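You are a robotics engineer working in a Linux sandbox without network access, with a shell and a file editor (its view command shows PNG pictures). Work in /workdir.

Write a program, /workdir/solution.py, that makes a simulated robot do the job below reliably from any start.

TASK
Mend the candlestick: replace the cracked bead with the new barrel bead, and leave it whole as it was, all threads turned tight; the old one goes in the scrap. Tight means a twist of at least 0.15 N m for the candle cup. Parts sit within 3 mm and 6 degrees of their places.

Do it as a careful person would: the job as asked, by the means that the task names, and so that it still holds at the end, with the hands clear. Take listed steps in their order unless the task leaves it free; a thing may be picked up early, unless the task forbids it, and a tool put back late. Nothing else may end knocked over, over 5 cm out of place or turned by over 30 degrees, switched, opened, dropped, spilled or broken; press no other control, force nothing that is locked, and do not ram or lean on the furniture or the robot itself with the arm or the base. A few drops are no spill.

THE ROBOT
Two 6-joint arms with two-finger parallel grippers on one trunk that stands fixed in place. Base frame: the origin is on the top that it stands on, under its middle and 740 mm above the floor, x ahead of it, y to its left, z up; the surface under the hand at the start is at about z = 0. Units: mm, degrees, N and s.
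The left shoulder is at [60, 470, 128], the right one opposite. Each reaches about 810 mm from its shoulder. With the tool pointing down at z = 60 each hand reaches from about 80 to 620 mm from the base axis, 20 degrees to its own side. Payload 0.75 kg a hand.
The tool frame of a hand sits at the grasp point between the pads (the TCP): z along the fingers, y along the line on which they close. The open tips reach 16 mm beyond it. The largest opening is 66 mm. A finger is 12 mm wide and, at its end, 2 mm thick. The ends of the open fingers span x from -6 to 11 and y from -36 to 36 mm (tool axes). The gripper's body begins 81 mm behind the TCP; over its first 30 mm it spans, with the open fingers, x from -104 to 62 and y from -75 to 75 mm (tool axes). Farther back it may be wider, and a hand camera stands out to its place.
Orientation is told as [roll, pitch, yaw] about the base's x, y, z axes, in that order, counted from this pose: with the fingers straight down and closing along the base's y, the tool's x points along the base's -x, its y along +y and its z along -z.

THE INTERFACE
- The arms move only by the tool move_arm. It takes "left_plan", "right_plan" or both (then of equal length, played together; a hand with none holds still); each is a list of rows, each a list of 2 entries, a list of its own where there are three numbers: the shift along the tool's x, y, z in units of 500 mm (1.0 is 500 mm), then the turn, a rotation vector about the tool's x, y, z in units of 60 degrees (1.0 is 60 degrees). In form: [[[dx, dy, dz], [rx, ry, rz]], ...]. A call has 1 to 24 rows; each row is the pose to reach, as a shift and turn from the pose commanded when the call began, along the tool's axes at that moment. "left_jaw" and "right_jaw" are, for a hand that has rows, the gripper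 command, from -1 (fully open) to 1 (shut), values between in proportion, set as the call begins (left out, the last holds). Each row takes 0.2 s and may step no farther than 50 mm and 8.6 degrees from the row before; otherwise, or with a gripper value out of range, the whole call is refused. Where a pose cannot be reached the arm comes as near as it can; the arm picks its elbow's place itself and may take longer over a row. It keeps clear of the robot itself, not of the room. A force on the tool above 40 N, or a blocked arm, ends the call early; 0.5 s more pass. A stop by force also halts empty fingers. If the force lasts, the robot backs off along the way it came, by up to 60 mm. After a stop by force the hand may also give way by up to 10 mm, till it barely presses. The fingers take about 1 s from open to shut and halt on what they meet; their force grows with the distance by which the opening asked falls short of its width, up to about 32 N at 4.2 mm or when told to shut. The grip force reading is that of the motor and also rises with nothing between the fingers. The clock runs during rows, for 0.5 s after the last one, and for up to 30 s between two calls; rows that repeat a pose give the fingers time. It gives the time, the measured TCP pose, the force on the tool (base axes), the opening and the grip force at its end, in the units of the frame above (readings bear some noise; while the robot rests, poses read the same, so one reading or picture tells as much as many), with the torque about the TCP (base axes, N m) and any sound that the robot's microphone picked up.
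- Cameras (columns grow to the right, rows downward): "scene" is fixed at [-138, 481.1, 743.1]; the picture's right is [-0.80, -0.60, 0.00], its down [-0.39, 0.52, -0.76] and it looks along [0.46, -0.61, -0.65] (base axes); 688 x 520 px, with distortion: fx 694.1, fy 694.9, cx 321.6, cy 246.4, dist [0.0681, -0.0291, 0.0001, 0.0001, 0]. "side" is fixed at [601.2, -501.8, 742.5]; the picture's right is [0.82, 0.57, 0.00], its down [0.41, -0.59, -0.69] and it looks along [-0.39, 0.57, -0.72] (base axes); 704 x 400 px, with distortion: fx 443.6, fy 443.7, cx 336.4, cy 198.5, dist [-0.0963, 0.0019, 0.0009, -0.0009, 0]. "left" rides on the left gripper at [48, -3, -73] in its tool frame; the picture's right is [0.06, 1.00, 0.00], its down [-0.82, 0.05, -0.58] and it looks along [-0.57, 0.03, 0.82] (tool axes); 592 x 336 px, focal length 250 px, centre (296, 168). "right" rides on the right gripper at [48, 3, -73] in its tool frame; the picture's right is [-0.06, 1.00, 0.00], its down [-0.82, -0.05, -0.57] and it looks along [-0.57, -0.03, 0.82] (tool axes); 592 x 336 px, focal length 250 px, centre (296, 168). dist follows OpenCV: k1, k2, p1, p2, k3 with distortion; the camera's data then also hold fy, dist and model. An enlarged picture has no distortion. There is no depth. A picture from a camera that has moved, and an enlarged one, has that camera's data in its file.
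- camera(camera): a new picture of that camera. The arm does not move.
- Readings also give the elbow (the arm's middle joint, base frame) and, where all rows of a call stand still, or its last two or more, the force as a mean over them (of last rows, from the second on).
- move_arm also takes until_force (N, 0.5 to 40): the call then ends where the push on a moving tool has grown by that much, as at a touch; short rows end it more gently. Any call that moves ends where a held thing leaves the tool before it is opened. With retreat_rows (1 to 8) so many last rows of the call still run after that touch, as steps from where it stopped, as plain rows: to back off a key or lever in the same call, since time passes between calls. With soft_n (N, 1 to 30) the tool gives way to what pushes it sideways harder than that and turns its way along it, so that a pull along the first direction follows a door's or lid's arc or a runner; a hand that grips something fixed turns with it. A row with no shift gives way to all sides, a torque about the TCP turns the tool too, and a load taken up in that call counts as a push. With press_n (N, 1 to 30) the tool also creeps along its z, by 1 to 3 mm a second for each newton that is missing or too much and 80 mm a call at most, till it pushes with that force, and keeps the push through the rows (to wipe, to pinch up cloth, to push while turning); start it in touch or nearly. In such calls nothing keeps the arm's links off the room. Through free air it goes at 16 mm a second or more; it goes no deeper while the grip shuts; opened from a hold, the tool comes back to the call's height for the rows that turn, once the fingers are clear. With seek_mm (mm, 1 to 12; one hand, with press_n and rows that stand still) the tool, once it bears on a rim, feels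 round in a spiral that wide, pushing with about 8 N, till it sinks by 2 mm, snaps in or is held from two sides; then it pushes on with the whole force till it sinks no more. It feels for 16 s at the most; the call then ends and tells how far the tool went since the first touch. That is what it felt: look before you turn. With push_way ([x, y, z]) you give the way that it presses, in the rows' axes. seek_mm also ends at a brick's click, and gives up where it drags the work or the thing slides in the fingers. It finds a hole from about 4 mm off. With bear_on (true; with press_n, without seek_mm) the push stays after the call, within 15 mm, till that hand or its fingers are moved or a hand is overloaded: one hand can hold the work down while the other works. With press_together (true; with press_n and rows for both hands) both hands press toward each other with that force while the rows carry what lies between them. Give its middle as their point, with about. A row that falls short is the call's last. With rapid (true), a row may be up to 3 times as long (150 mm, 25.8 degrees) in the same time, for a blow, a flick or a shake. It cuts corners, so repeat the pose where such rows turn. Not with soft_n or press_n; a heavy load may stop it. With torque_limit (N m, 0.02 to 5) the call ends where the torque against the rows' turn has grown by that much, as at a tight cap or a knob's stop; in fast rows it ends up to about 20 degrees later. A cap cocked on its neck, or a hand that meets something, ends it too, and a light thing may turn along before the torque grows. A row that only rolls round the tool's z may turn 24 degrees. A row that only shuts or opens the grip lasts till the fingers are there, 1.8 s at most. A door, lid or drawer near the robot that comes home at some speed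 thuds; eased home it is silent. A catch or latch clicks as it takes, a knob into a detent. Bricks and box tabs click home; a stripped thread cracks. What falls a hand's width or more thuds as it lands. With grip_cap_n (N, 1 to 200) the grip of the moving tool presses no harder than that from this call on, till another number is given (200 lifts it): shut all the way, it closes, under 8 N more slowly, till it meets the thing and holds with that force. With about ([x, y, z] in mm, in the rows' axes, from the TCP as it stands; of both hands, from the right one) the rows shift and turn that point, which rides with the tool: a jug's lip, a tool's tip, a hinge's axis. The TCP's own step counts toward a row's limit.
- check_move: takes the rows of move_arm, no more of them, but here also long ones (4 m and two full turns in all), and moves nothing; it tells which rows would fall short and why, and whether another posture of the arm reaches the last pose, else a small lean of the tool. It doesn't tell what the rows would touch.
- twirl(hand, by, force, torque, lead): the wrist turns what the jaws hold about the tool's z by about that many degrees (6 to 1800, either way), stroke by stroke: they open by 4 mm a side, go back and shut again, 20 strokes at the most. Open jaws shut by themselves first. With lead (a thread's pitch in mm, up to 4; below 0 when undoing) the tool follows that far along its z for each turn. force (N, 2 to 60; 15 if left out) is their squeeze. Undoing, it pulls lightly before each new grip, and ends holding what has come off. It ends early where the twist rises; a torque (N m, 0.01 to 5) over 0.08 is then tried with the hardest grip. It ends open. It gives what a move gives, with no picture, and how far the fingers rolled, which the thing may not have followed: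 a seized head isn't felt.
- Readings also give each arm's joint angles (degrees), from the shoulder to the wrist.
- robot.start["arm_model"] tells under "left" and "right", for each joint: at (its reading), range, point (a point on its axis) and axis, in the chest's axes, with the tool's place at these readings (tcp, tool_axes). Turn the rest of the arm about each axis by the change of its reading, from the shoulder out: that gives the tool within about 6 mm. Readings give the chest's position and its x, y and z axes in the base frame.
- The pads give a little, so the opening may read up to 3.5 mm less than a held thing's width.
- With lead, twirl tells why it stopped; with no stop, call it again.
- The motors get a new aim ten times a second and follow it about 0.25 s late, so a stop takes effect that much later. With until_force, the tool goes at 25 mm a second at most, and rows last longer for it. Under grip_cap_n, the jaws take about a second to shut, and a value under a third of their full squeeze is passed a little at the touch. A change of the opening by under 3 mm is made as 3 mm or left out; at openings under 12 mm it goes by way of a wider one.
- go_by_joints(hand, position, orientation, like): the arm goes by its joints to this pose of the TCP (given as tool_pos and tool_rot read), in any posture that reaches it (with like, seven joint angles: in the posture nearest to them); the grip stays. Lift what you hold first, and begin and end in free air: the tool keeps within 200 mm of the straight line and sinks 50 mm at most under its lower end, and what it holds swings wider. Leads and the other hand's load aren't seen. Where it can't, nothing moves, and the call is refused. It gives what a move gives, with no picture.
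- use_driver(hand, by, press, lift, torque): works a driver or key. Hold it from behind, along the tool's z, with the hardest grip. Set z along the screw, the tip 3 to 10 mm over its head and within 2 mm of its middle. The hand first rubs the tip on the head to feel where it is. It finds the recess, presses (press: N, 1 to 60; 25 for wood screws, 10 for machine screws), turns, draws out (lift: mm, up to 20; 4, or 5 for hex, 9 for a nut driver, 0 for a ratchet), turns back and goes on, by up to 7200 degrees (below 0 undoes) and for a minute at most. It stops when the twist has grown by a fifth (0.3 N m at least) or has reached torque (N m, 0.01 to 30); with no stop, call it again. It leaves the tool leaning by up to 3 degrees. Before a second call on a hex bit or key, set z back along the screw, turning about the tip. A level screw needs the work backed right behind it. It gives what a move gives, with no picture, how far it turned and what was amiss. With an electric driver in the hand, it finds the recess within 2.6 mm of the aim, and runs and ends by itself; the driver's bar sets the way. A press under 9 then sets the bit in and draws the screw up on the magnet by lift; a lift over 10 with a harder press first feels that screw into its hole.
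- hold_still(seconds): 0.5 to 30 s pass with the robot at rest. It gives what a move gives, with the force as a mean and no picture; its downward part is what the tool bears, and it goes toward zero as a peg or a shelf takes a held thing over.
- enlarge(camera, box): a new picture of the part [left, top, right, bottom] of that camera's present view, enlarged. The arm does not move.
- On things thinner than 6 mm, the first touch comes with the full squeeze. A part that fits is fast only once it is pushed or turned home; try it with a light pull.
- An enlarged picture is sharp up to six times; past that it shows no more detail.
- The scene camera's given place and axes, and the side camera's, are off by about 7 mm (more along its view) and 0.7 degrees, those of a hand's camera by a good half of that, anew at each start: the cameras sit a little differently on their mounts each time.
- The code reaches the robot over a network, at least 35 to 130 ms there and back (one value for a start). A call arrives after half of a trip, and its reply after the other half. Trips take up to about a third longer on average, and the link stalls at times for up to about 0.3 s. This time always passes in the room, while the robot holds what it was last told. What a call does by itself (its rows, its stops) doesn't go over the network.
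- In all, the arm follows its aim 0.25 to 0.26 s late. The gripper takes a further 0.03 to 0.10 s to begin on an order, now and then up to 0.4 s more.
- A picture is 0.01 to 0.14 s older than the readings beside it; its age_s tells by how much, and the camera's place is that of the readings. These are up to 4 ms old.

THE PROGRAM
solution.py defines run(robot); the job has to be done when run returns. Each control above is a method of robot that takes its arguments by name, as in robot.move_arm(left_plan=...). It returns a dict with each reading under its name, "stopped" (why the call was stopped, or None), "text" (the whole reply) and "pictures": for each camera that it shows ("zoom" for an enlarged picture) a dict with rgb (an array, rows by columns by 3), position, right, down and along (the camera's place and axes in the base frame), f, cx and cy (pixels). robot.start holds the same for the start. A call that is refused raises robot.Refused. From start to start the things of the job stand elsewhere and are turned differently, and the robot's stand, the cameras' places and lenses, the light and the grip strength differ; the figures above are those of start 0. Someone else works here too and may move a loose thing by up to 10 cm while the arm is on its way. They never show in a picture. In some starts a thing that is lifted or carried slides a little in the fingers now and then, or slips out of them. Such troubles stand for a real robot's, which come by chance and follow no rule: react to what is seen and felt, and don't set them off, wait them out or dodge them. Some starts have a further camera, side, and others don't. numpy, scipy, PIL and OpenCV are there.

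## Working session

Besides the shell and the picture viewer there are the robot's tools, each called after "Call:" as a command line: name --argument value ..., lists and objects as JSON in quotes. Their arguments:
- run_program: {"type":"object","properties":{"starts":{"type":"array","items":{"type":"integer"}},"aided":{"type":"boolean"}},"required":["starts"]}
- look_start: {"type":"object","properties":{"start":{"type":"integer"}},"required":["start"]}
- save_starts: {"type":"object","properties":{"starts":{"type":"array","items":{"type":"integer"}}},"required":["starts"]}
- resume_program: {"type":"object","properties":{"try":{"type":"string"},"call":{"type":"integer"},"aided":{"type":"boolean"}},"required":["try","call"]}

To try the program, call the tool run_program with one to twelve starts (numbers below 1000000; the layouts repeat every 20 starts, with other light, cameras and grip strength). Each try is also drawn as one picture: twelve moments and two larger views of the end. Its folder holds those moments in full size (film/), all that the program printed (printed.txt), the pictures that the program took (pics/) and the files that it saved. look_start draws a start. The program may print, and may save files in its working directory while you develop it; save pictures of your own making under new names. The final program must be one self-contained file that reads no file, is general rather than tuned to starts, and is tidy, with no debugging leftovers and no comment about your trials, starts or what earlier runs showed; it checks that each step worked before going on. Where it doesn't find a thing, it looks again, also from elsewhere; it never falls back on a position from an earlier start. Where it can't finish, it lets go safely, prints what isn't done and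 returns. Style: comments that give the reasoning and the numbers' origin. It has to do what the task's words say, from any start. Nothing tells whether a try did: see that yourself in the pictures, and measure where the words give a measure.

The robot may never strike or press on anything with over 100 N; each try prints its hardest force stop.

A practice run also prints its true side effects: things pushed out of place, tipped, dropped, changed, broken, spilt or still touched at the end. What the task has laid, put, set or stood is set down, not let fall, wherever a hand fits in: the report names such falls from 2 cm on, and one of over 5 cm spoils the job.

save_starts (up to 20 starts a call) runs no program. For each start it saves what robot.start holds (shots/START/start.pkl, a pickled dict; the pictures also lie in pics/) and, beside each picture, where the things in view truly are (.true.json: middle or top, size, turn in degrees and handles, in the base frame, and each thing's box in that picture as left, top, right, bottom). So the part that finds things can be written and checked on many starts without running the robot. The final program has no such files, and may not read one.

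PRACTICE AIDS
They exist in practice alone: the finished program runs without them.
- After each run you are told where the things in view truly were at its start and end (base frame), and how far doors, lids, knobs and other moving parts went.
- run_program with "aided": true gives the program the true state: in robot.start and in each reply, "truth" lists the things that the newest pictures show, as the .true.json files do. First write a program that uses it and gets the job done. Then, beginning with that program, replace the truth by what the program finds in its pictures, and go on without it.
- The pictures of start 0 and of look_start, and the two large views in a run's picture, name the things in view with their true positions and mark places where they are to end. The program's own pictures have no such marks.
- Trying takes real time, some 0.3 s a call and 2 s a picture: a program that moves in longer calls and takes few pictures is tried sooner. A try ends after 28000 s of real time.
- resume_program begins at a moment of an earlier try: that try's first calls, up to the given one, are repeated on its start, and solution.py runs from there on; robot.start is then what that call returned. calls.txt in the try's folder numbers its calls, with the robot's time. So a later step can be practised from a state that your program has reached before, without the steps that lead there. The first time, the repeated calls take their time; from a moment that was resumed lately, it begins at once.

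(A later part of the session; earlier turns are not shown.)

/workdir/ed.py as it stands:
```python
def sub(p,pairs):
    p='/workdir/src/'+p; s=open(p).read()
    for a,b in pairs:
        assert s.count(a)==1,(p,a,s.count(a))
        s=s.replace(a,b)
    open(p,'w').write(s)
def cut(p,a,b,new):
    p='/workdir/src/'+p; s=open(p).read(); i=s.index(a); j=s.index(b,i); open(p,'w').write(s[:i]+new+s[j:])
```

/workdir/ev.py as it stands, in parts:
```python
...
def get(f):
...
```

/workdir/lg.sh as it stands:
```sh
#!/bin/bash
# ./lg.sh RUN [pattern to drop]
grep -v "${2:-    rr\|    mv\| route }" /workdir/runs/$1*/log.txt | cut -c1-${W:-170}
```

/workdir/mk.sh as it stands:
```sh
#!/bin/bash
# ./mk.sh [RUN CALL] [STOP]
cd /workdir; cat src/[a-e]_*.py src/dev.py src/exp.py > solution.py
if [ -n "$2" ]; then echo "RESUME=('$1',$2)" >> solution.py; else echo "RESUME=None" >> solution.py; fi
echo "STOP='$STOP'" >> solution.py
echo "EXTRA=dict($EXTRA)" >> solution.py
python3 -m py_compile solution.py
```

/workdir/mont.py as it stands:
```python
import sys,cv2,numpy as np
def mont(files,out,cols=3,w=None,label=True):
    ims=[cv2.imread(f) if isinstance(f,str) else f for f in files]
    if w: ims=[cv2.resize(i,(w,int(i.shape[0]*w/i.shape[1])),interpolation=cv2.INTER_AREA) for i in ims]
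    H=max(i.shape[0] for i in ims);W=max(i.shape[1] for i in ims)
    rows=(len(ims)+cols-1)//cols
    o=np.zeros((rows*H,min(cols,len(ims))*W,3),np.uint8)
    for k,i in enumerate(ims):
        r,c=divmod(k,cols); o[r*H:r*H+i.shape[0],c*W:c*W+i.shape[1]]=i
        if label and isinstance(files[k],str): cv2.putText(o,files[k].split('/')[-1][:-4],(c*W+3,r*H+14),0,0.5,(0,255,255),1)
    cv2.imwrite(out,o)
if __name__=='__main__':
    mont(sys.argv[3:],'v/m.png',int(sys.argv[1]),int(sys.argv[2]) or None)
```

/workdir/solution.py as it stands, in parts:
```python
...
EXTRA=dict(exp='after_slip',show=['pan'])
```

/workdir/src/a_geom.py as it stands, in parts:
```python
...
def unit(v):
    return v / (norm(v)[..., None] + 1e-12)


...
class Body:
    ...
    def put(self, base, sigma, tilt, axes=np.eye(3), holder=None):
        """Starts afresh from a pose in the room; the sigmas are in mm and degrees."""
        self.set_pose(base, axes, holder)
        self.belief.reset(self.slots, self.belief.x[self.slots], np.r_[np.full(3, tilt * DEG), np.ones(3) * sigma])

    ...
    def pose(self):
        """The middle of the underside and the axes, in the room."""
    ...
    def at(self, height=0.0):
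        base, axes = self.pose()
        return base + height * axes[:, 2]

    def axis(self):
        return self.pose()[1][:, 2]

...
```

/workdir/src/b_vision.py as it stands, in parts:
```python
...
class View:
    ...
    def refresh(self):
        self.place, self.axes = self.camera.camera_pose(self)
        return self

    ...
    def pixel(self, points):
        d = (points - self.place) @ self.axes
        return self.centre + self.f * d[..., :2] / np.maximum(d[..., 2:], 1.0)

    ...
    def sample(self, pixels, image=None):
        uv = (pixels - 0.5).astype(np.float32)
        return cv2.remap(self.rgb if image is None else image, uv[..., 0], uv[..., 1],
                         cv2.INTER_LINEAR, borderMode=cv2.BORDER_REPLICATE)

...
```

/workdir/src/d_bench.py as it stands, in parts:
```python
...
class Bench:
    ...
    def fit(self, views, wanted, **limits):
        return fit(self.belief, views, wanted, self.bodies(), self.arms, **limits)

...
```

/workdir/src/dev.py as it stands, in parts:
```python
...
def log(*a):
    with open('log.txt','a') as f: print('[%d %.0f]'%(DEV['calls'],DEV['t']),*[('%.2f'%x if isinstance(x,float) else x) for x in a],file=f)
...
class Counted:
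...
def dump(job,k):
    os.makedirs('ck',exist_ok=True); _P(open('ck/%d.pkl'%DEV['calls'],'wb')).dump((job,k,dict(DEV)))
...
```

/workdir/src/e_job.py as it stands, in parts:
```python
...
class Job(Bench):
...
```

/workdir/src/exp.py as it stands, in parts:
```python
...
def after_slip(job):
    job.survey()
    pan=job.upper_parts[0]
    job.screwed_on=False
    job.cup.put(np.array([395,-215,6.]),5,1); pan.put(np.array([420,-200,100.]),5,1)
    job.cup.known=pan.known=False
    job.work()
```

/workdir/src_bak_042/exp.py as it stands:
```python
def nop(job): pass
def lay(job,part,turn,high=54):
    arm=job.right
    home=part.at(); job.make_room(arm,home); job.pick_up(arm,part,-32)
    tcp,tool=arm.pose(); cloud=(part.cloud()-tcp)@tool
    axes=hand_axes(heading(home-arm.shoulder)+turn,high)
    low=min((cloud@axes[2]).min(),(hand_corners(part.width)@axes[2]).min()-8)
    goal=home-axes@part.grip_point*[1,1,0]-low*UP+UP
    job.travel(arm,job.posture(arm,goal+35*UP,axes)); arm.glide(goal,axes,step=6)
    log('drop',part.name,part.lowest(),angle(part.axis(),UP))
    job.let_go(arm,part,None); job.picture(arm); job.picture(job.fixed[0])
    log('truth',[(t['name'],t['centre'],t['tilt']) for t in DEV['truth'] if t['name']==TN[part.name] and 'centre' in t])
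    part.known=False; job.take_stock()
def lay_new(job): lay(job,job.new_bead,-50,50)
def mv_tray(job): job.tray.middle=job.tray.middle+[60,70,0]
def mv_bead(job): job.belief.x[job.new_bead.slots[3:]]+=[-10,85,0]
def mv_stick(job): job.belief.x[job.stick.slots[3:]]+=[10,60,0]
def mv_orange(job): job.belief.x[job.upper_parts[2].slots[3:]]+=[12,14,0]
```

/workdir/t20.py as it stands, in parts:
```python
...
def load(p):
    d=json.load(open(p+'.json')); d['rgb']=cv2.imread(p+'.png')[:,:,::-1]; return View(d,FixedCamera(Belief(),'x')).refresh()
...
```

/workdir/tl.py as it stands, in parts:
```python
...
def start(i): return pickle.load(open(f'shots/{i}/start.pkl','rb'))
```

Call:
resume_program --try "042_start100" --call 137 --aided true

```text
start 100: the program crashed; ended at 216 s after 0 calls; force stops 0; side effects: none; picture: runs/043_start100/film.png
truly, at the start (base frame, mm): green ball bead middle [305.0, -40.0, 46.0], turned -90.0 degrees; brass spacer middle [305.0, -40.0, 68.0], turned -90.0 degrees; barrel bead middle [264.0, 175.0, 15.0], turned -21.0 degrees; brass spacer middle [305.0, -40.0, 110.0], turned -90.0 degrees; orange ball bead middle [305.0, -40.0, 129.0], turned -90.0 degrees; purple cone bead middle [305.0, -40.0, 153.0], turned -90.0 degrees; drip pan middle [305.0, -40.0, 170.0], turned -90.0 degrees; candle cup middle [305.0, -40.0, 188.0], turned -90.0 degrees; cracked bead middle [305.0, -40.0, 89.0], turned -90.0 degrees; scrap top [365.0, 160.0, 4.0], turned -90.0 degrees; candlestick foot middle [305.0, -40.0, 88.0], turned -90.0 degrees; scrap tray middle [365.0, 160.0, 11.0], turned -90.0 degrees; bead board middle [300.0, -255.0, 3.0], turned -90.0 degrees; leaflet middle [547.0, -82.0, 133.0], turned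 -89.0 degrees; square stone middle [253.0, 502.0, 13.0], turned -101.0 degrees; oval stone middle [193.0, 502.0, 14.0], turned -112.0 degrees
truly, at the end (base frame, mm): green ball bead middle [305.0, -40.0, 46.0], turned -90.0 degrees; brass spacer middle [305.0, -40.0, 68.0], turned -90.0 degrees; barrel bead middle [264.0, 175.0, 15.0], turned -21.0 degrees; brass spacer middle [305.0, -40.0, 110.0], turned -90.0 degrees; orange ball bead middle [305.0, -40.0, 130.0], turned -90.0 degrees; purple cone bead middle [305.0, -40.0, 153.0], turned -90.0 degrees; drip pan middle [423.0, -225.0, 12.0], turned 153.0 degrees; candle cup middle [340.0, -191.0, 26.0], turned -33.0 degrees; cracked bead middle [305.0, -40.0, 89.0], turned -90.0 degrees; scrap top [365.0, 160.0, 4.0], turned -90.0 degrees; bead board middle [300.0, -255.0, 3.0], turned -90.0 degrees; oval stone middle [193.0, 502.0, 14.0], turned -112.0 degrees; square stone middle [253.0, 502.0, 13.0], turned -101.0 degrees; scrap tray middle [365.0, 160.0, 11.0], turned -90.0 degrees; square stone middle [193.0, 560.0, 13.0], turned -73.0 degrees; round stone middle [253.0, 560.0, 14.0], turned -90.0 degrees
Traceback (most recent call last):
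  File "solution.py", line 2187, in run
    else: job=Job(Counted(robot))
              ~~~^^^^^^^^^^^^^^^^
  File "solution.py", line 1477, in __init__
    super().__init__(robot)
    ~~~~~~~~~~~~~~~~^^^^^^^
  File "solution.py", line 1070, in __init__
    self.frames = {camera: balanced(robot.start['pictures'][camera.name], camera)
                                    ~~~~~~~~~~~~~~~~~~~~~~~^^^^^^^^^^^^^
KeyError: 'left'
```

Call:
save_starts --starts '[100]'

```text
shots/100: start.pkl, pics/000_scene.true.json, pics/000_right.true.json, pics/000_left.true.json, pics/000_side.true.json
```

```bash
cd /workdir && python3 - <<'E'
from ed import *
sub('dev.py',[("    else: job=Job(Counted(robot))\n","""    elif 'fresh' in EXTRA:
        c=Counted(robot); s=pickle.load(open('/workdir/shots/%d/start.pkl'%EXTRA['fresh'],'rb')); pics={k:robot.camera(camera=k)['pictures'][k] for k in s['pictures']}
        s.update(robot.start); s['pictures']=pics; c.start=s; job=Job(c)
    else: job=Job(Counted(robot))
""")])
sub('exp.py',[("[395,-215,6.]","[340,-191,6.]"),("[420,-200,100.]","[380,-160,100.]")])
E
STOP='take off the purple bead' EXTRA="exp='after_slip',show=['pan'],fresh=100" ./mk.sh
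```

```text
(no output)
```

Call:
resume_program --try "042_start100" --call 137 --aided true

```text
start 100: the program ran to its end; ended at 302 s after 62 calls; force stops 0; side effects: none; picture: runs/045_start100/film.png
truly, at the start (base frame, mm): green ball bead middle [305.0, -40.0, 46.0], turned -90.0 degrees; brass spacer middle [305.0, -40.0, 68.0], turned -90.0 degrees; barrel bead middle [264.0, 175.0, 15.0], turned -21.0 degrees; brass spacer middle [305.0, -40.0, 110.0], turned -90.0 degrees; orange ball bead middle [305.0, -40.0, 129.0], turned -90.0 degrees; purple cone bead middle [305.0, -40.0, 153.0], turned -90.0 degrees; drip pan middle [305.0, -40.0, 170.0], turned -90.0 degrees; candle cup middle [305.0, -40.0, 188.0], turned -90.0 degrees; cracked bead middle [305.0, -40.0, 89.0], turned -90.0 degrees; scrap top [365.0, 160.0, 4.0], turned -90.0 degrees; candlestick foot middle [305.0, -40.0, 88.0], turned -90.0 degrees; scrap tray middle [365.0, 160.0, 11.0], turned -90.0 degrees; bead board middle [300.0, -255.0, 3.0], turned -90.0 degrees; leaflet middle [547.0, -82.0, 133.0], turned -89.0 degrees; square stone middle [253.0, 502.0, 13.0], turned -101.0 degrees; oval stone middle [193.0, 502.0, 14.0], turned -112.0 degrees
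truly, at the end (base frame, mm): green ball bead middle [305.0, -40.0, 46.0], turned -90.0 degrees; brass spacer middle [305.0, -40.0, 68.0], turned -90.0 degrees; barrel bead middle [264.0, 175.0, 15.0], turned -21.0 degrees; brass spacer middle [305.0, -40.0, 110.0], turned -90.0 degrees; orange ball bead middle [305.0, -40.0, 130.0], turned -90.0 degrees; purple cone bead middle [305.0, -40.0, 153.0], turned -90.0 degrees; drip pan middle [423.0, -225.0, 12.0], turned 153.0 degrees; candle cup middle [340.0, -191.0, 26.0], turned -33.0 degrees; cracked bead middle [305.0, -40.0, 89.0], turned -90.0 degrees; scrap top [365.0, 160.0, 4.0], turned -90.0 degrees; candlestick foot middle [305.0, -40.0, 88.0], turned -90.0 degrees; bead board middle [300.0, -255.0, 3.0], turned -90.0 degrees; scrap tray middle [365.0, 160.0, 11.0], turned -90.0 degrees; leaflet middle [547.0, -82.0, 133.0], turned -89.0 degrees
```

```bash
cd /workdir && r=$(ls runs | tail -1); echo $r; ./lg.sh $r '    rr\|    mv\|route\|truth' | tail -90
```

```text
045_start100
[3 218]   fit [1] s ok 196/287 s1 stick [300.2 -37.9   0.0] 0.0
[5 221]   fingers 2 right True 0.72 0 [ 0.1  0.1 -0.2] [ 2.8 -1.3  0.5]
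[6 221]   fit [3] r ok 115/208 s4 stick [303.3 -42.9   0.0] 0.0 e[-2 -3  0] t0
[8 226]   fit [4] r ok 136/236 s4 stick [303.1 -42.4   0.0] 0.0 e[-2 -2  0] t0
[10 229]   fit [5] r ok 119/203 s1 stick [303.7 -42.8  -0.0] 0.0 e[-1 -3  0] t0
[13 237]   fit [6] r ok 115/208 s0 stick [303.9 -43.3  -0.0] 0.0 e[-1 -3  0] t0
[15 240]   fit [7] r ok 136/247 s1 stick [303.9 -43.2  -0.0] 0.0 e[-1 -3  0] t0
[18 248]   fingers 8 left True 0.68 0 [ 0.2  0.1 -0.4] [ 4.1  2.8 -2.0]
[19 248]   fit [9] l ok 112/200 s1 stick [300.8 -40.6  -0.0] 0.0 e[-4 -1  0] t0
[21 252]   fit [10] l ok 132/232 s1 stick [300.6 -40.6  -0.0] 0.0 e[-4 -1  0] t0
[24 259]   fit [11] l ok 132/203 s2 stick [300.0 -39.9   0.0] 0.0 e[-5  0  0] t0
[29 264]   fit [12, 13] ss ok 110/183 s1 stick [300.7 -40.1   0.0] 0.0
[29 264] rectangle [240.0 200.0] [ 296.0 -256.0    0.0] 0.9226241
[29 264] rectangle [110.0  90.0] [360.0 144.0   0.0] 0.75279015
[30 264]   fit [14] l ok 66/81 s1  bead [257.8 176.3   0.0] 0.0 e[-6  1  0] t0
[30 264] ===== take stock
[36 268]   fit [15, 16, 17, 18] ssrl ok 553/642 s13 stick [300.8 -39.4  -0.0] 0.0
[46 274]   fit [19, 20, 21, 22] ssrl ok 349/430 s16 p pan [ 416.1 -222.8    1.1] 10.3 e[-6  2 -4] t169
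[46 274] way 0.81 0.03 [ 416.1 -222.8    1.1] 10.33 1.51
[46 274]   fit [23, 24, 25, 26] ssrl ok 350/430 s21 p pan [ 419.6 -222.8   19.6] 169.7 e[-5  2  1] t169
[46 274] way 0.81 -0.03 [ 419.6 -222.8   19.6] 169.73 -177.24
[46 274]   fit [] ssrl BAD 47/359 s115 p pan [ 402.1 -216.7    4.2] 83.6 e[-14   7  -7] t169
[46 274]   fit [] ssrl BAD 14/323 s179 p pan [ 397.7 -199.9   10.2] 102.1 e[-21  31  -3] t169
[46 274]   fit [] ssrl BAD 17/279 s53 p pan [ 412.0 -160.6   31.2] 130.8 e[-10  70  15] t169
[46 274]   fit [] ssrl BAD 122/385 s102 p pan [ 397.7 -220.2   24.3] 107.3 e[-29  10  10] t169
[46 274]   fit [] ssrl BAD 162/387 s96 p pan [ 396.8 -219.7   24.9] 102.5 e[-31  10  11] t169
[46 274]   fit [] ssrl BAD 171/407 s24 p pan [ 408.2 -213.3   31.3] 100.6 e[-20  16  18] t169
[46 274]   fit [] ssrl BAD 54/367 s85 p pan [ 421.7 -220.6    5.7] 92.7 e[-8  5 -7] t169
[46 274]   fit [] ssrl BAD 15/290 s112 p pan [ 414.4 -186.6    3.4] 96.0 e[-15  35  -9] t169
[46 274]   fit [] ssrl BAD 60/352 s175 p pan [ 421.5 -205.4   32.4] 120.1 e[-5 15 17] t169
[46 274]   fit [] ssrl BAD 121/416 s26 p pan [ 405.4 -202.2   27.2] 80.2 e[-14  17  16] t169
[46 274]   fit [] ssrl BAD 148/359 s79 p pan [ 392.0 -207.9   13.0] 77.4 e[-27  12   3] t169
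[46 274]   fit [] ssrl BAD 164/384 s97 p pan [ 386.8 -207.6   20.0] 79.0 e[-31  13   9] t169
[46 274]   fit [27, 28, 29, 30] ssrl ok 349/430 s46 p pan [ 415.8 -222.7    1.4] 10.4 e[-6  2 -4] t169
[46 274] way 0.81 0.03 [ 415.8 -222.7    1.4] 10.38 2.18
[46 274]   fit [31, 32, 33, 34] ssrl ok 351/429 s55 p pan [ 415.7 -222.7    1.5] 10.7 e[-6  2 -4] t169
[46 274] way 0.82 0.03 [ 415.7 -222.7    1.5] 10.68 0.83
[46 274]   fit [35, 36, 37, 38] ssrl ok 348/429 s48 p pan [ 415.9 -222.7    1.5] 10.1 e[-6  2 -4] t169
[46 274] way 0.81 0.03 [ 415.9 -222.7    1.5] 10.14 2.17
[46 274]   fit [] ssrl BAD 44/328 s165 p pan [ 428.6 -196.3    5.7] 54.0 e[10 32 -2] t169
[46 274]   fit [] ssrl BAD 17/299 s598 p pan [ 424.4 -196.8  -15.2] 156.6 e[  0  30 -34] t169
[46 274]   fit [] ssrl BAD 12/258 s142 p pan [ 427.8 -166.3   23.6] 116.7 e[-1 56  8] t169
[46 274]   fit [] ssrl BAD 22/327 s171 p pan [ 428.6 -188.3   -3.3] 82.1 e[ -1  36 -14] t169
[46 274]   fit [] ssrl BAD 15/226 s81 p pan [ 406.0 -141.4    5.4] 55.4 e[-20  78  -3] t169
[46 274]   fit [] ssrl BAD 89/346 s121 p pan [ 425.1 -220.6   -9.7] 31.8 e[  0   2 -16] t169
[46 274]   fit [] ssrl BAD 86/335 s62 p pan [ 420.8 -217.6   -2.5] 29.8 e[-2  4 -8] t169
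[46 274]   fit [] ssrl BAD 64/321 s87 p pan [ 407.2 -214.3    0.5] 51.4 e[-12   7  -7] t169
[46 274]   fit [] ssrl BAD 150/370 s65 p pan [ 403.7 -209.2   12.1] 60.6 e[-15  12   4] t169
[46 274] lies drip pan [ 417.0 -222.7    8.4] 10.68 0.83
[58 302]   fit [39, 40, 41, 42] ssrl ok 336/360 s7 e cup [ 335.3 -188.5    6.4] 0.3 e[-5  2  0] t0
[58 302] way 0.93 0.03 [ 335.3 -188.5    6.4] 0.34 -28.52
[58 302]   fit [] ssrl BAD 132/302 s95 e cup [ 335.2 -191.1   51.0] 177.3 e[-4  1  5] t0
[58 302]   fit [] ssrl BAD 70/157 s196 e cup [ 384.7 -226.3   22.5] 104.4 e[ 61 -25  -8] t0
[58 302]   fit [] ssrl BAD 53/150 s99 e cup [ 385.0 -219.0   32.1] 129.5 e[ 60 -24  -7] t0
[58 302]   fit [] ssrl BAD 36/125 s171 e cup [ 380.8 -214.1   33.3] 122.4 e[ 58 -21  -3] t0
[58 302]   fit [] ssrl BAD 63/171 s231 e cup [ 395.8 -235.3   13.2] 74.1 e[ 58 -25  -7] t0
[58 302]   fit [] ssrl BAD 64/301 s75 e cup [ 349.6 -209.2   29.5] 73.1 e[-1 -3  9] t0
[58 302]   fit [] ssrl BAD 76/306 s171 e cup [ 355.5 -203.1   32.2] 95.2 e[0 0 4] t0
[58 302]   fit [] ssrl BAD 19/137 s153 e cup [ 427.6 -221.6   24.6] 136.1 e[ 74 -30 -16] t0
[58 302]   fit [] ssrl BAD 43/124 s122 e cup [ 424.5 -208.5   12.5] 75.6 e[ 65 -21  -9] t0
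[58 302]   fit [] ssrl BAD 37/106 s280 e cup [ 428.6 -209.9   11.8] 84.8 e[ 70 -26 -12] t0
[58 302]   fit [] ssrl BAD 42/115 s144 e cup [ 397.7 -191.7   22.9] 97.9 e[ 60 -20  -6] t0
[58 302]   fit [] ssrl BAD 192/338 s50 e cup [ 319.8 -170.2   25.4] 74.9 e[-8  6  5] t0
[58 302]   fit [] ssrl BAD 172/340 s58 e cup [ 320.2 -170.1   24.4] 71.9 e[-8  6  5] t0
[58 302]   fit [] ssrl BAD 71/332 s6 e cup [ 319.6 -184.9   19.4] 53.0 e[-4  6  5] t0
[58 302]   fit [] ssrl BAD 44/321 s15 e cup [ 319.7 -186.1   21.1] 59.5 e[-3  6  5] t0
[58 302]   fit [] ssrl BAD 38/110 s150 e cup [ 393.1 -234.5   20.5] 106.3 e[ 65 -28 -11] t0
[58 302]   fit [] ssrl BAD 38/134 s122 e cup [ 383.4 -222.5   14.4] 77.8 e[ 60 -22  -7] t0
[58 302]   fit [43, 44, 45, 46] ssrl ok 340/360 s19 e cup [ 335.2 -188.6    6.3] 1.0 e[-4  2  0] t0
[58 302] way 0.94 0.03 [ 335.2 -188.6    6.3] 0.99 -1.41
[58 302]   fit [] ssrl BAD 37/145 s75 e cup [ 415.1 -201.8    6.4] 43.0 e[ 62 -15  -5] t0
[58 302]   fit [] ssrl BAD 55/138 s195 e cup [ 422.6 -222.9   -3.8] 45.6 e[ 68 -30 -16] t0
[58 302]   fit [] ssrl BAD 64/109 s273 e cup [ 425.9 -207.7    8.0] 72.2 e[ 68 -24 -12] t0
[58 302]   fit [] ssrl BAD 34/95 s162 e cup [ 415.3 -199.8    8.2] 63.1 e[ 64 -23  -9] t0
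[58 302]   fit [] ssrl BAD 142/347 s212 e cup [ 333.7 -171.4   18.2] 62.5 e[1 3 1] t0
[58 302]   fit [] ssrl BAD 168/342 s34 e cup [ 323.7 -175.1   17.0] 51.9 e[-7  3  3] t0
[58 302]   fit [] ssrl BAD 149/347 s41 e cup [ 324.1 -173.9   17.6] 51.9 e[-7  4  4] t0
[58 302] lies candle cup [ 335.5 -188.6   26.0] 0.00 0.00
[58 302] ===== take off the purple bead
```

```bash
cd /workdir && python3 mont.py 4 460 runs/045_start100/dbg/0{19,20,21,22,23,24,25,26}.jpg; for r in runs/*; do [ -d $r/fits ] && echo -n "$(basename $r):$(grep -c 'lies drip pan' $r/log.txt) "; done
```

```text
019_start4:0 019_start7:0 020_start4:0 021_start0:0 021_start1:0 021_start9:0 022_start1:0 023_start1:0 024_start9:0 025_start1:0 026_start22:0 026_start26:0 026_start33:0 026_start39:0 027_start20:0 027_start25:0 027_start30:0 027_start31:0 027_start36:0 027_start38:0 028_start36:0 029_start36:0 030_start36:0 031_start36:1 032_start36:0 033_start36:1 034_start41:0 034_start43:0 034_start47:0 034_start48:0 034_start52:0 034_start54:0 034_start55:0 034_start57:14 035_start57:2 036_start57:1 040_start68:0 040_start72:0 040_start74:0 040_start80:0 040_start84:0 045_start100:1 
```

View /workdir/v/m.png

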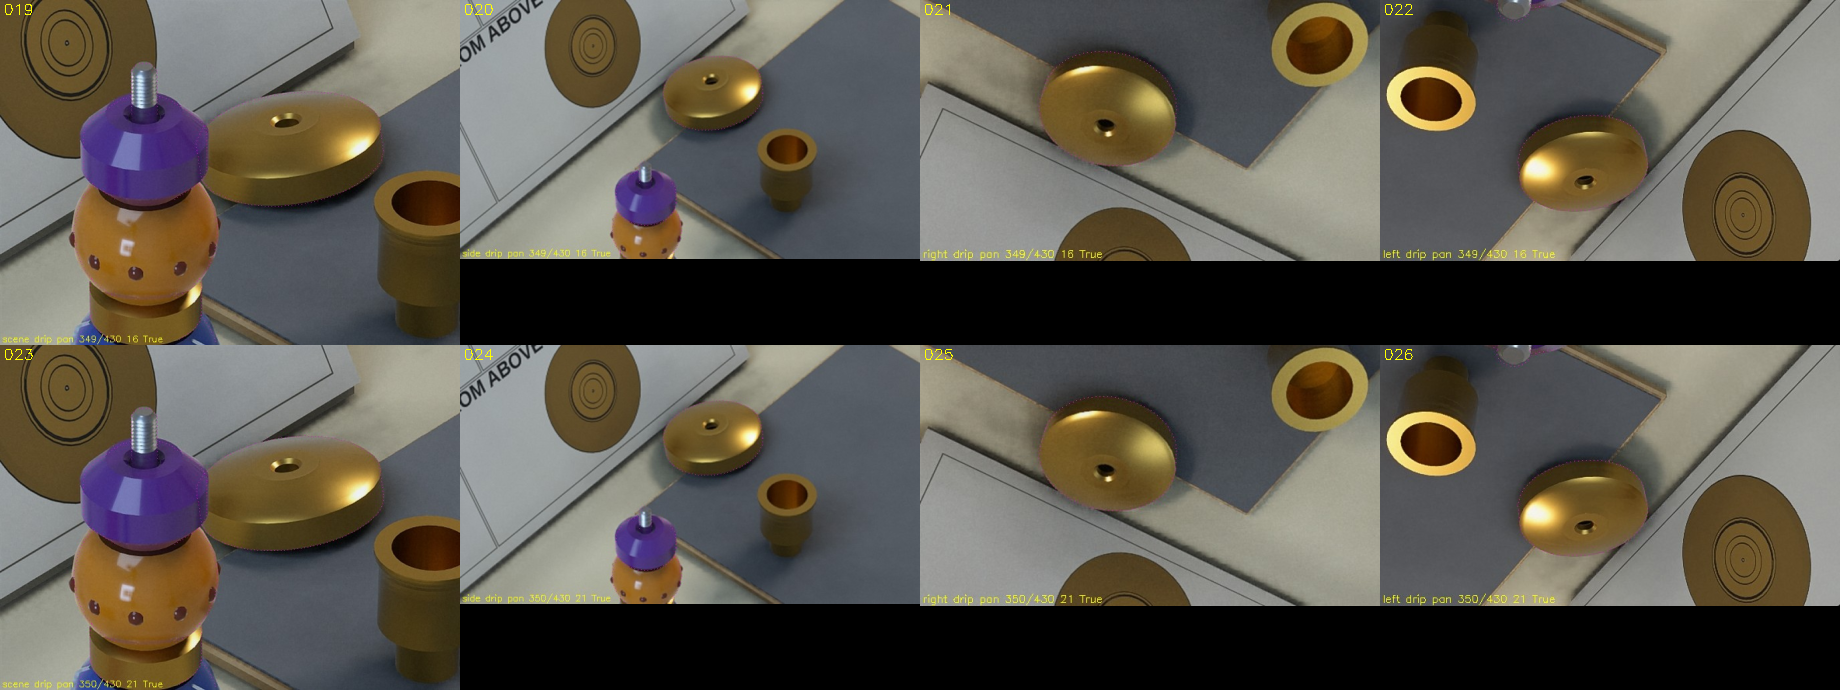

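```bash
cd /workdir && cat t24.py | head -40; cat lib0.py | head -30; nproc
```

```text
import ev,glob,sys,collections,numpy as np
from multiprocessing import Pool
G=ev.G; last={}
def note(kind,*a):
    if kind=='fit' and a[4]: m=list(a[5].values())[0]; last['s']=m[0]/max(m[1],20)
G['note']=note
def kind(f):
    try: s,views,w,o=ev.get(f)
    except Exception: return False
    return len(w)==1 and len(views)==1 and w[0].holder is None and w[0] is not s.stick and views[0].camera in s.arms and not o and views[0].refresh().depth(w[0].at())<190 and s.tray.beyond(w[0].at())>0
def rel(p,v):
    tcp,tool=v.camera.pose(); return tool.T@(p.at(p.height/2)-tcp)
def look(s,views,w):
    s.close_ups=lambda *a,**k:views
    return s.look(w,None)
def one(f):
    if not kind(f): return None
    s,views,w,o=ev.get(f); p=w[0]
    if not s.fit(views,w,surprise_limit=200): return None
    true=p.at(); tr=rel(p,views[0]); out=[(0,0,last['s'])]
    for r in 4,7,11:
        for a in 0,120,240:
            s,views,w,o=ev.get(f); p=w[0]; s.belief.x[p.slots[3:]]+=(true-p.at())*[1,1,0]+r*G['level'](a+r*17)
            ok=look(s,views,w)
            out.append((r,G['norm'](rel(p,views[0])-tr) if ok else -1,last['s']))
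    return p.name,f,out
files=[f for g in sys.argv[1:] for f in sorted(glob.glob(g))]
by=collections.defaultdict(list)
for r in Pool(2).imap(one,files):
    if r: by[r[0]]+=r[2]
for n,a in by.items():
    a=np.array(a); print('%-13s'%n,'true shares',np.sort(a[a[:,0]==0,2])[:6].round(2).tolist(),'n',(a[:,0]==0).sum(),'miss',(a[:,1]<0).sum(),'false:',['%.0fmm@%.2f'%(e,s) for r,e,s in a[np.argsort(-a[:,2])] if e>3][:9])
import numpy as np, time, os, cv2, pickle
from scipy.spatial.transform import Rotation as Rot
np.set_printoptions(precision=2,suppress=True,linewidth=200)
R0=np.diag([-1.,1,-1])
def rot(rpy): return Rot.from_euler('xyz',rpy,degrees=True).as_matrix()@R0
def rpy(R): return Rot.from_matrix(R@R0).as_euler('xyz',degrees=True)
def proj(p,X):
    d=np.asarray(X,float)-p['position']
    return np.array([p['cx']+p['f']*(d@p['right'])/(d@p['along']),p['cy']+p['f']*(d@p['down'])/(d@p['along'])])
def zoom(robot,cam,p,X,w):
    H,W=p['rgb'].shape[:2]; u,v=proj(p,X); h=w*H/W
    l=int(np.clip(u-w/2,0,W-w)); t=int(np.clip(v-h/2,0,H-h))
    return robot.enlarge(camera=cam,box=[l,t,int(l+w),int(t+h)])['pictures']['zoom']
def tr(r,name,k=0):
    l=[t for t in r.get('truth',[]) if t['name']==name]
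    return l[k] if len(l)>k else None
class Arm:
    def __init__(s,robot,h):
        s.robot=robot;s.h=h;s.r=robot.start;s.p=np.array(s.r[h+'_tool_pos']);s.R=rot(s.r[h+'_tool_rot'])
    def pos(s): return np.array(s.r[s.h+'_tool_pos'])
    def ori(s): return np.array(s.r[s.h+'_tool_rot'])
    def show(s,tag=''):
        r=s.r;h=s.h
        print(f"{tag:14s} t{r['t']:.1f} cmd",s.p,rpy(s.R),'got',s.pos(),s.ori(),'F',r[h+'_contact_force'],'T',r[h+'_ft_torque'],'w',r[h+'_grip_width'],r[h+'_gripper_force'],r['stopped'] or '')
    def jump(s,p,o):
        s.r=s.robot.go_by_joints(hand=s.h,position=list(map(float,p)),orientation=list(map(float,o)));s.p=np.array(p,float);s.R=rot(o);return s.r
    def move(s,p=None,o=None,jaw=None,step=30,n=None,hold=0,**kw):
        p=s.p if p is None else np.array(p,float); R=s.R if o is None else rot(o)
        d=s.R.T@(p-s.p); w=Rot.from_matrix(s.R.T@R).as_rotvec(degrees=True)
        n=n or int(max(1,np.ceil(np.linalg.norm(d)/step),np.ceil(np.linalg.norm(w)/8)))
2
```

```bash
cd /workdir && cat ev.py; cat > t25.py <<'E'
import ev,glob,sys,re,os,numpy as np,cv2,pickle
from multiprocessing import Pool
G=ev.G; G['note']=lambda *a:None
globals().update({k:G[k] for k in ('unit','norm','RING','ramp','UP','angle','likeness')})
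def files(run):
    out=[]
    for l in open(run+'/log.txt'):
        m=re.search(r'fit \[(\d+)[^\]]*\] \w+ ok \S+ s\d+ p pan',l)
        if m and os.path.exists('%s/fits/%03d.pkl'%(run,int(m[1]))): out.append('%s/fits/%03d.pkl'%(run,int(m[1])))
    return out
def one(f):
    try: s,views,w,o=ev.get(f)
    except Exception as e: return None
    p=w[0]
    if not s.fit(views,w,surprise_limit=200): return None
    res=[]
    base,axes=p.pose(); holder=p.holder; x,cov=s.belief.x.copy(),s.belief.cov.copy()
    for flip in (0,1):
        s.belief.x,s.belief.cov=x.copy(),cov.copy()
        p.put(base+flip*14*axes[:,2],[3,3,3],3,axes*[1,1-2*flip,1-2*flip],holder)
        sh=s.fit(views,w,surprise_limit=200)
        crops=[]
        for v in views:
            v.refresh(); facing=p.axis()@unit(v.place-p.at())
            c=p.at(4 if facing>0 else 1); a=p.pose()[1]
            g=np.stack(np.meshgrid(np.arange(-14,14.1,.35),np.arange(-14,14.1,.35)),-1)
            e1=unit(np.cross(a[:,2],v.place-c)); e2=np.cross(a[:,2],e1)
            crops.append((v.camera.name,facing,v.sample(v.pixel(c+g[...,:1]*e1+g[...,1:]*e2))))
        res.append((sh,crops))
    return f,'hand' if holder in s.arms else 'free',res
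if __name__=='__main__':
    fs=[f for g in sys.argv[2:] for r in sorted(glob.glob(g)) for f in files(r)]
    print(len(fs)); R=[r for r in Pool(2).map(one,fs) if r]; pickle.dump(R,open(sys.argv[1],'wb')); print(len(R))
E
time python3 t25.py v/pan.pkl 'runs/02[67]_*' 'runs/03[1-6]_*' 'runs/040_*' 'runs/045_*'
```

```text
# offline re-fit of dumped fits: python3 ev.py [-o] [-p name] globs...
import sys,os,glob,collections
os.environ['OFFLINE']='1'
import numpy as np
def load():
    src=''.join(open(f).read() for f in sorted(glob.glob('/workdir/src/[a-e]_*.py'))+['/workdir/src/dev.py'])
    G={'__name__':'sol'}; exec(compile(src,'all.py','exec'),G); return G
G=load()
def get(f):
    s,views,wanted,o,truth=G['_U'](open(f,'rb')).load()
    for v in views: v.rgb=v.rgb.astype(np.float32)
    for b in [s.stick]+s.parts:
        if b is s.stick: shapes=[('foot',0),('rod',0),('green',30),('spacer',62)]
        else: shapes=[({'candle cup':'cup','drip pan':'pan','purple bead':'purple','orange bead':'orange','spacer':'spacer'}.get(b.name,'barrel'),0)]
        b.pieces=[G['Piece'](c,p,h) for sh,h in shapes for c,p in G['SHAPES'][sh]]
    G['DEV']['truth']=truth
    return s,views,wanted,o
def one(f,save=False):
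    s,views,wanted,o=get(f); rec={}
    def note(kind,*a):
        if kind=='fit':
            rec['met']={b.name:m.copy() for b,m in a[5].items()}; rec['sur']=a[6]; rec['good']=a[4]
            rec['e']=[G['terr'](b) for b in wanted]
            if save:
                for k,v in enumerate(views):
                    v.refresh(); im=np.clip(v.rgb[:,:,::-1],0,255).astype(np.uint8).copy()
                    for _,pc,p,n in G['outlines'](v,a[2],a[3]):
                        r=G['find_edges'](v,p,n,pc.colour,1.2); off,good=r[:2]; px=v.f/v.depth(p)
                        for q,g,oo,pp in zip(v.pixel(p),good,off,px): G['cv2'].circle(im,(int(q[0]),int(q[1])),1,(0,255,0) if g and abs(oo)<max(.6*pp,1) else (0,200,255) if g else (255,0,255),-1)
                    G['cv2'].imwrite('/workdir/v/e_%s_%s_%d.png'%(f.split('/')[1][:3]+f.split('/')[1][9:],f[-7:-4],k),im)
    G['note']=note
    s.fit(views,wanted,**o); rec['cams']=''.join(v.camera.name[0] for v in views); rec['f']=f
    rec['hold']={b.name:('hand' if b.holder in s.arms else 'rod' if b.holder is s.stick else 'free') for b in wanted}
    return rec
if __name__=='__main__':
    a=sys.argv[1:]; save='-o' in a; a=[x for x in a if x!='-o']
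    files=[f for g in a for f in sorted(glob.glob(g))]
    from multiprocessing import Pool
    recs=[one(f,True) for f in files] if save else Pool(2).map(one,files)
    by=collections.defaultdict(list)
    for r in recs:
        for n,m in r['met'].items(): by[n,r['hold'][n]].append((m[0]/max(m[1],20),r['f'].split('/')[1][:3]+r['f'].split('/')[1][9:].replace('t','_')+':'+r['f'][-7:-4]+r['cams']))
        if save: print(r['f'],r['good'],{k:tuple(int(x) for x in v) for k,v in r['met'].items()},'s%.0f'%r['sur'],r['e'])
    if not save:
        for k in sorted(by):
            v=sorted(by[k]); print('%-13s%-5s n%3d med %.2f '%(*k,len(v),np.median([x for x,_ in v])),' '.join('%.2f@%s'%x for x in v[:4]))
132
132
real	2m6.550s
user	3m51.075s
sys	0m0.495s
```

```bash
cd /workdir && cat > t26.py <<'E'
import pickle,numpy as np,cv2,sys
R=pickle.load(open('v/pan.pkl','rb')); tiles=[]
for f,k,res in R:
    for j,(n,fc,im) in enumerate(res[0][1]):
        a=np.hstack([im,res[1][1][j][2]]).clip(0,255).astype(np.uint8)[:,:,::-1].copy()
        cv2.putText(a,'%s %s%s %.1f'%(f.split('/')[1][:3],k[0],n[:2],fc),(1,10),0,.35,(255,255,0),1); tiles.append(np.pad(a,((1,1),(3,3),(0,0))))
print(len(tiles)); tiles=tiles[:-4:2]+tiles[-4:]
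while len(tiles)%11: tiles.append(tiles[0]*0)
cv2.imwrite('v/m.png',np.vstack([np.hstack(tiles[i:i+11]) for i in range(0,len(tiles),11)]))
E
python3 t26.py
```

```text
146
```

View /workdir/v/m.png

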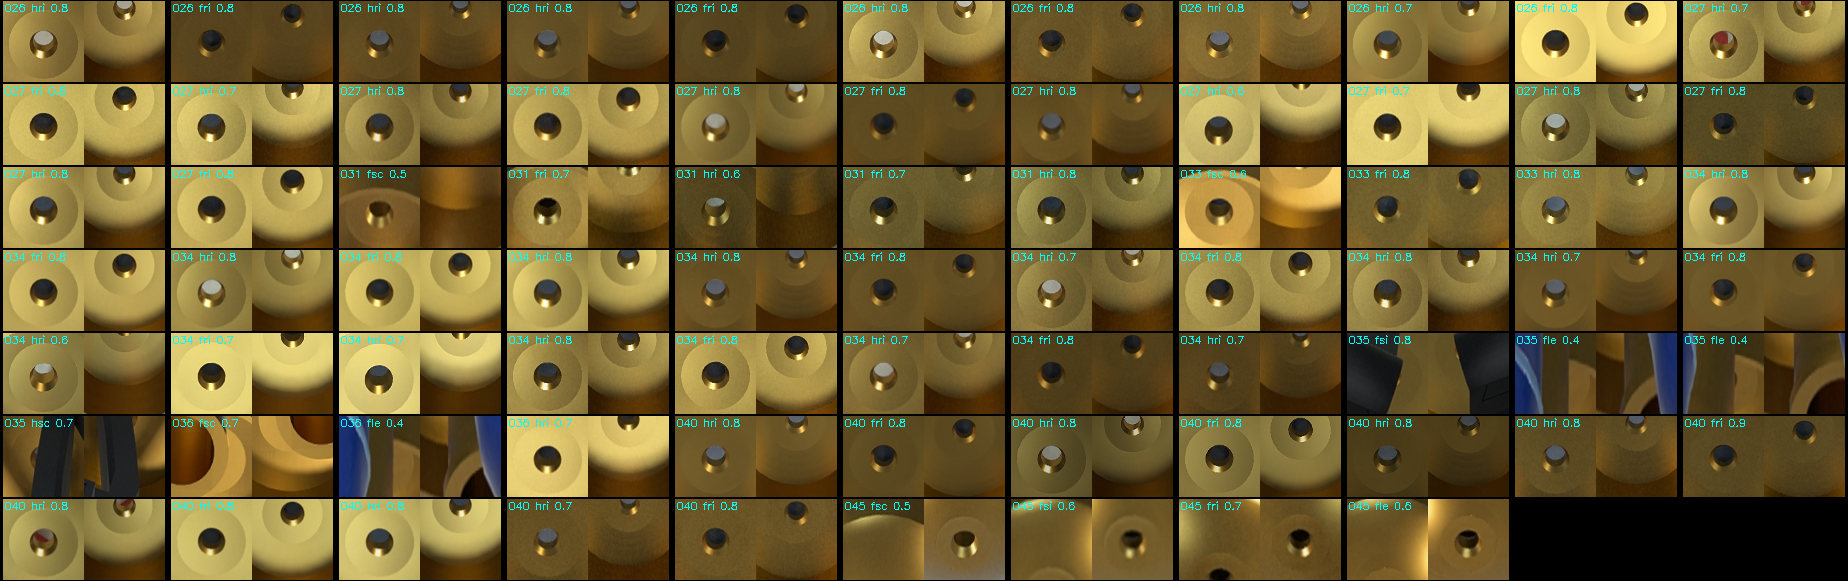

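```bash
cd /workdir && cat > t27.py <<'E'
import pickle,numpy as np,cv2,sys
R=pickle.load(open('v/pan.pkl','rb'))
A=np.arange(0,360,36)*np.pi/180
def ring(im,r): 
    u=(40+np.c_[np.cos(A),np.sin(A)]*r/.35).astype(np.float32)
    return cv2.remap(im,u[None,:,0],u[None,:,1],1)[0]
ramp=lambda x,a,b:np.clip((x-a)/(b-a),0,1)
def m1(im): return ramp((ring(im,2).max(1)+4).mean()/np.percentile(ring(im,6.5).max(1)+4,25),.9,.4)
for f,k,res in R:
    if k!='free': continue
    a=[[m1(c[2]) for c in r[1]] for r in res]
    d=np.mean(a[0])-np.mean(a[1])
    if d<.5 or len(a[0])>1: print(f[5:],k,'%.2f %.2f'%(res[0][0],res[1][0]),np.round(a[0],1),np.round(a[1],1))
E
python3 t27.py
```

```text
031_start36/fits/011.pkl free 0.99 0.99 [0.8 0.9 1. ] [0. 0. 0.]
033_start36/fits/109.pkl free 0.94 0.93 [1.  1.  0.9] [0. 0. 0.]
035_start57/fits/008.pkl free 0.83 0.83 [0.  0.1 1.  0. ] [0. 0. 0. 0.]
035_start57/fits/057.pkl free 0.79 0.74 [1. 0.] [0. 0.]
036_start57/fits/005.pkl free 0.81 0.78 [0. 1. 0.] [0. 0. 0.]
045_start100/fits/019.pkl free 0.81 0.81 [0. 0. 0. 0.] [1. 1. 1. 1.]
```

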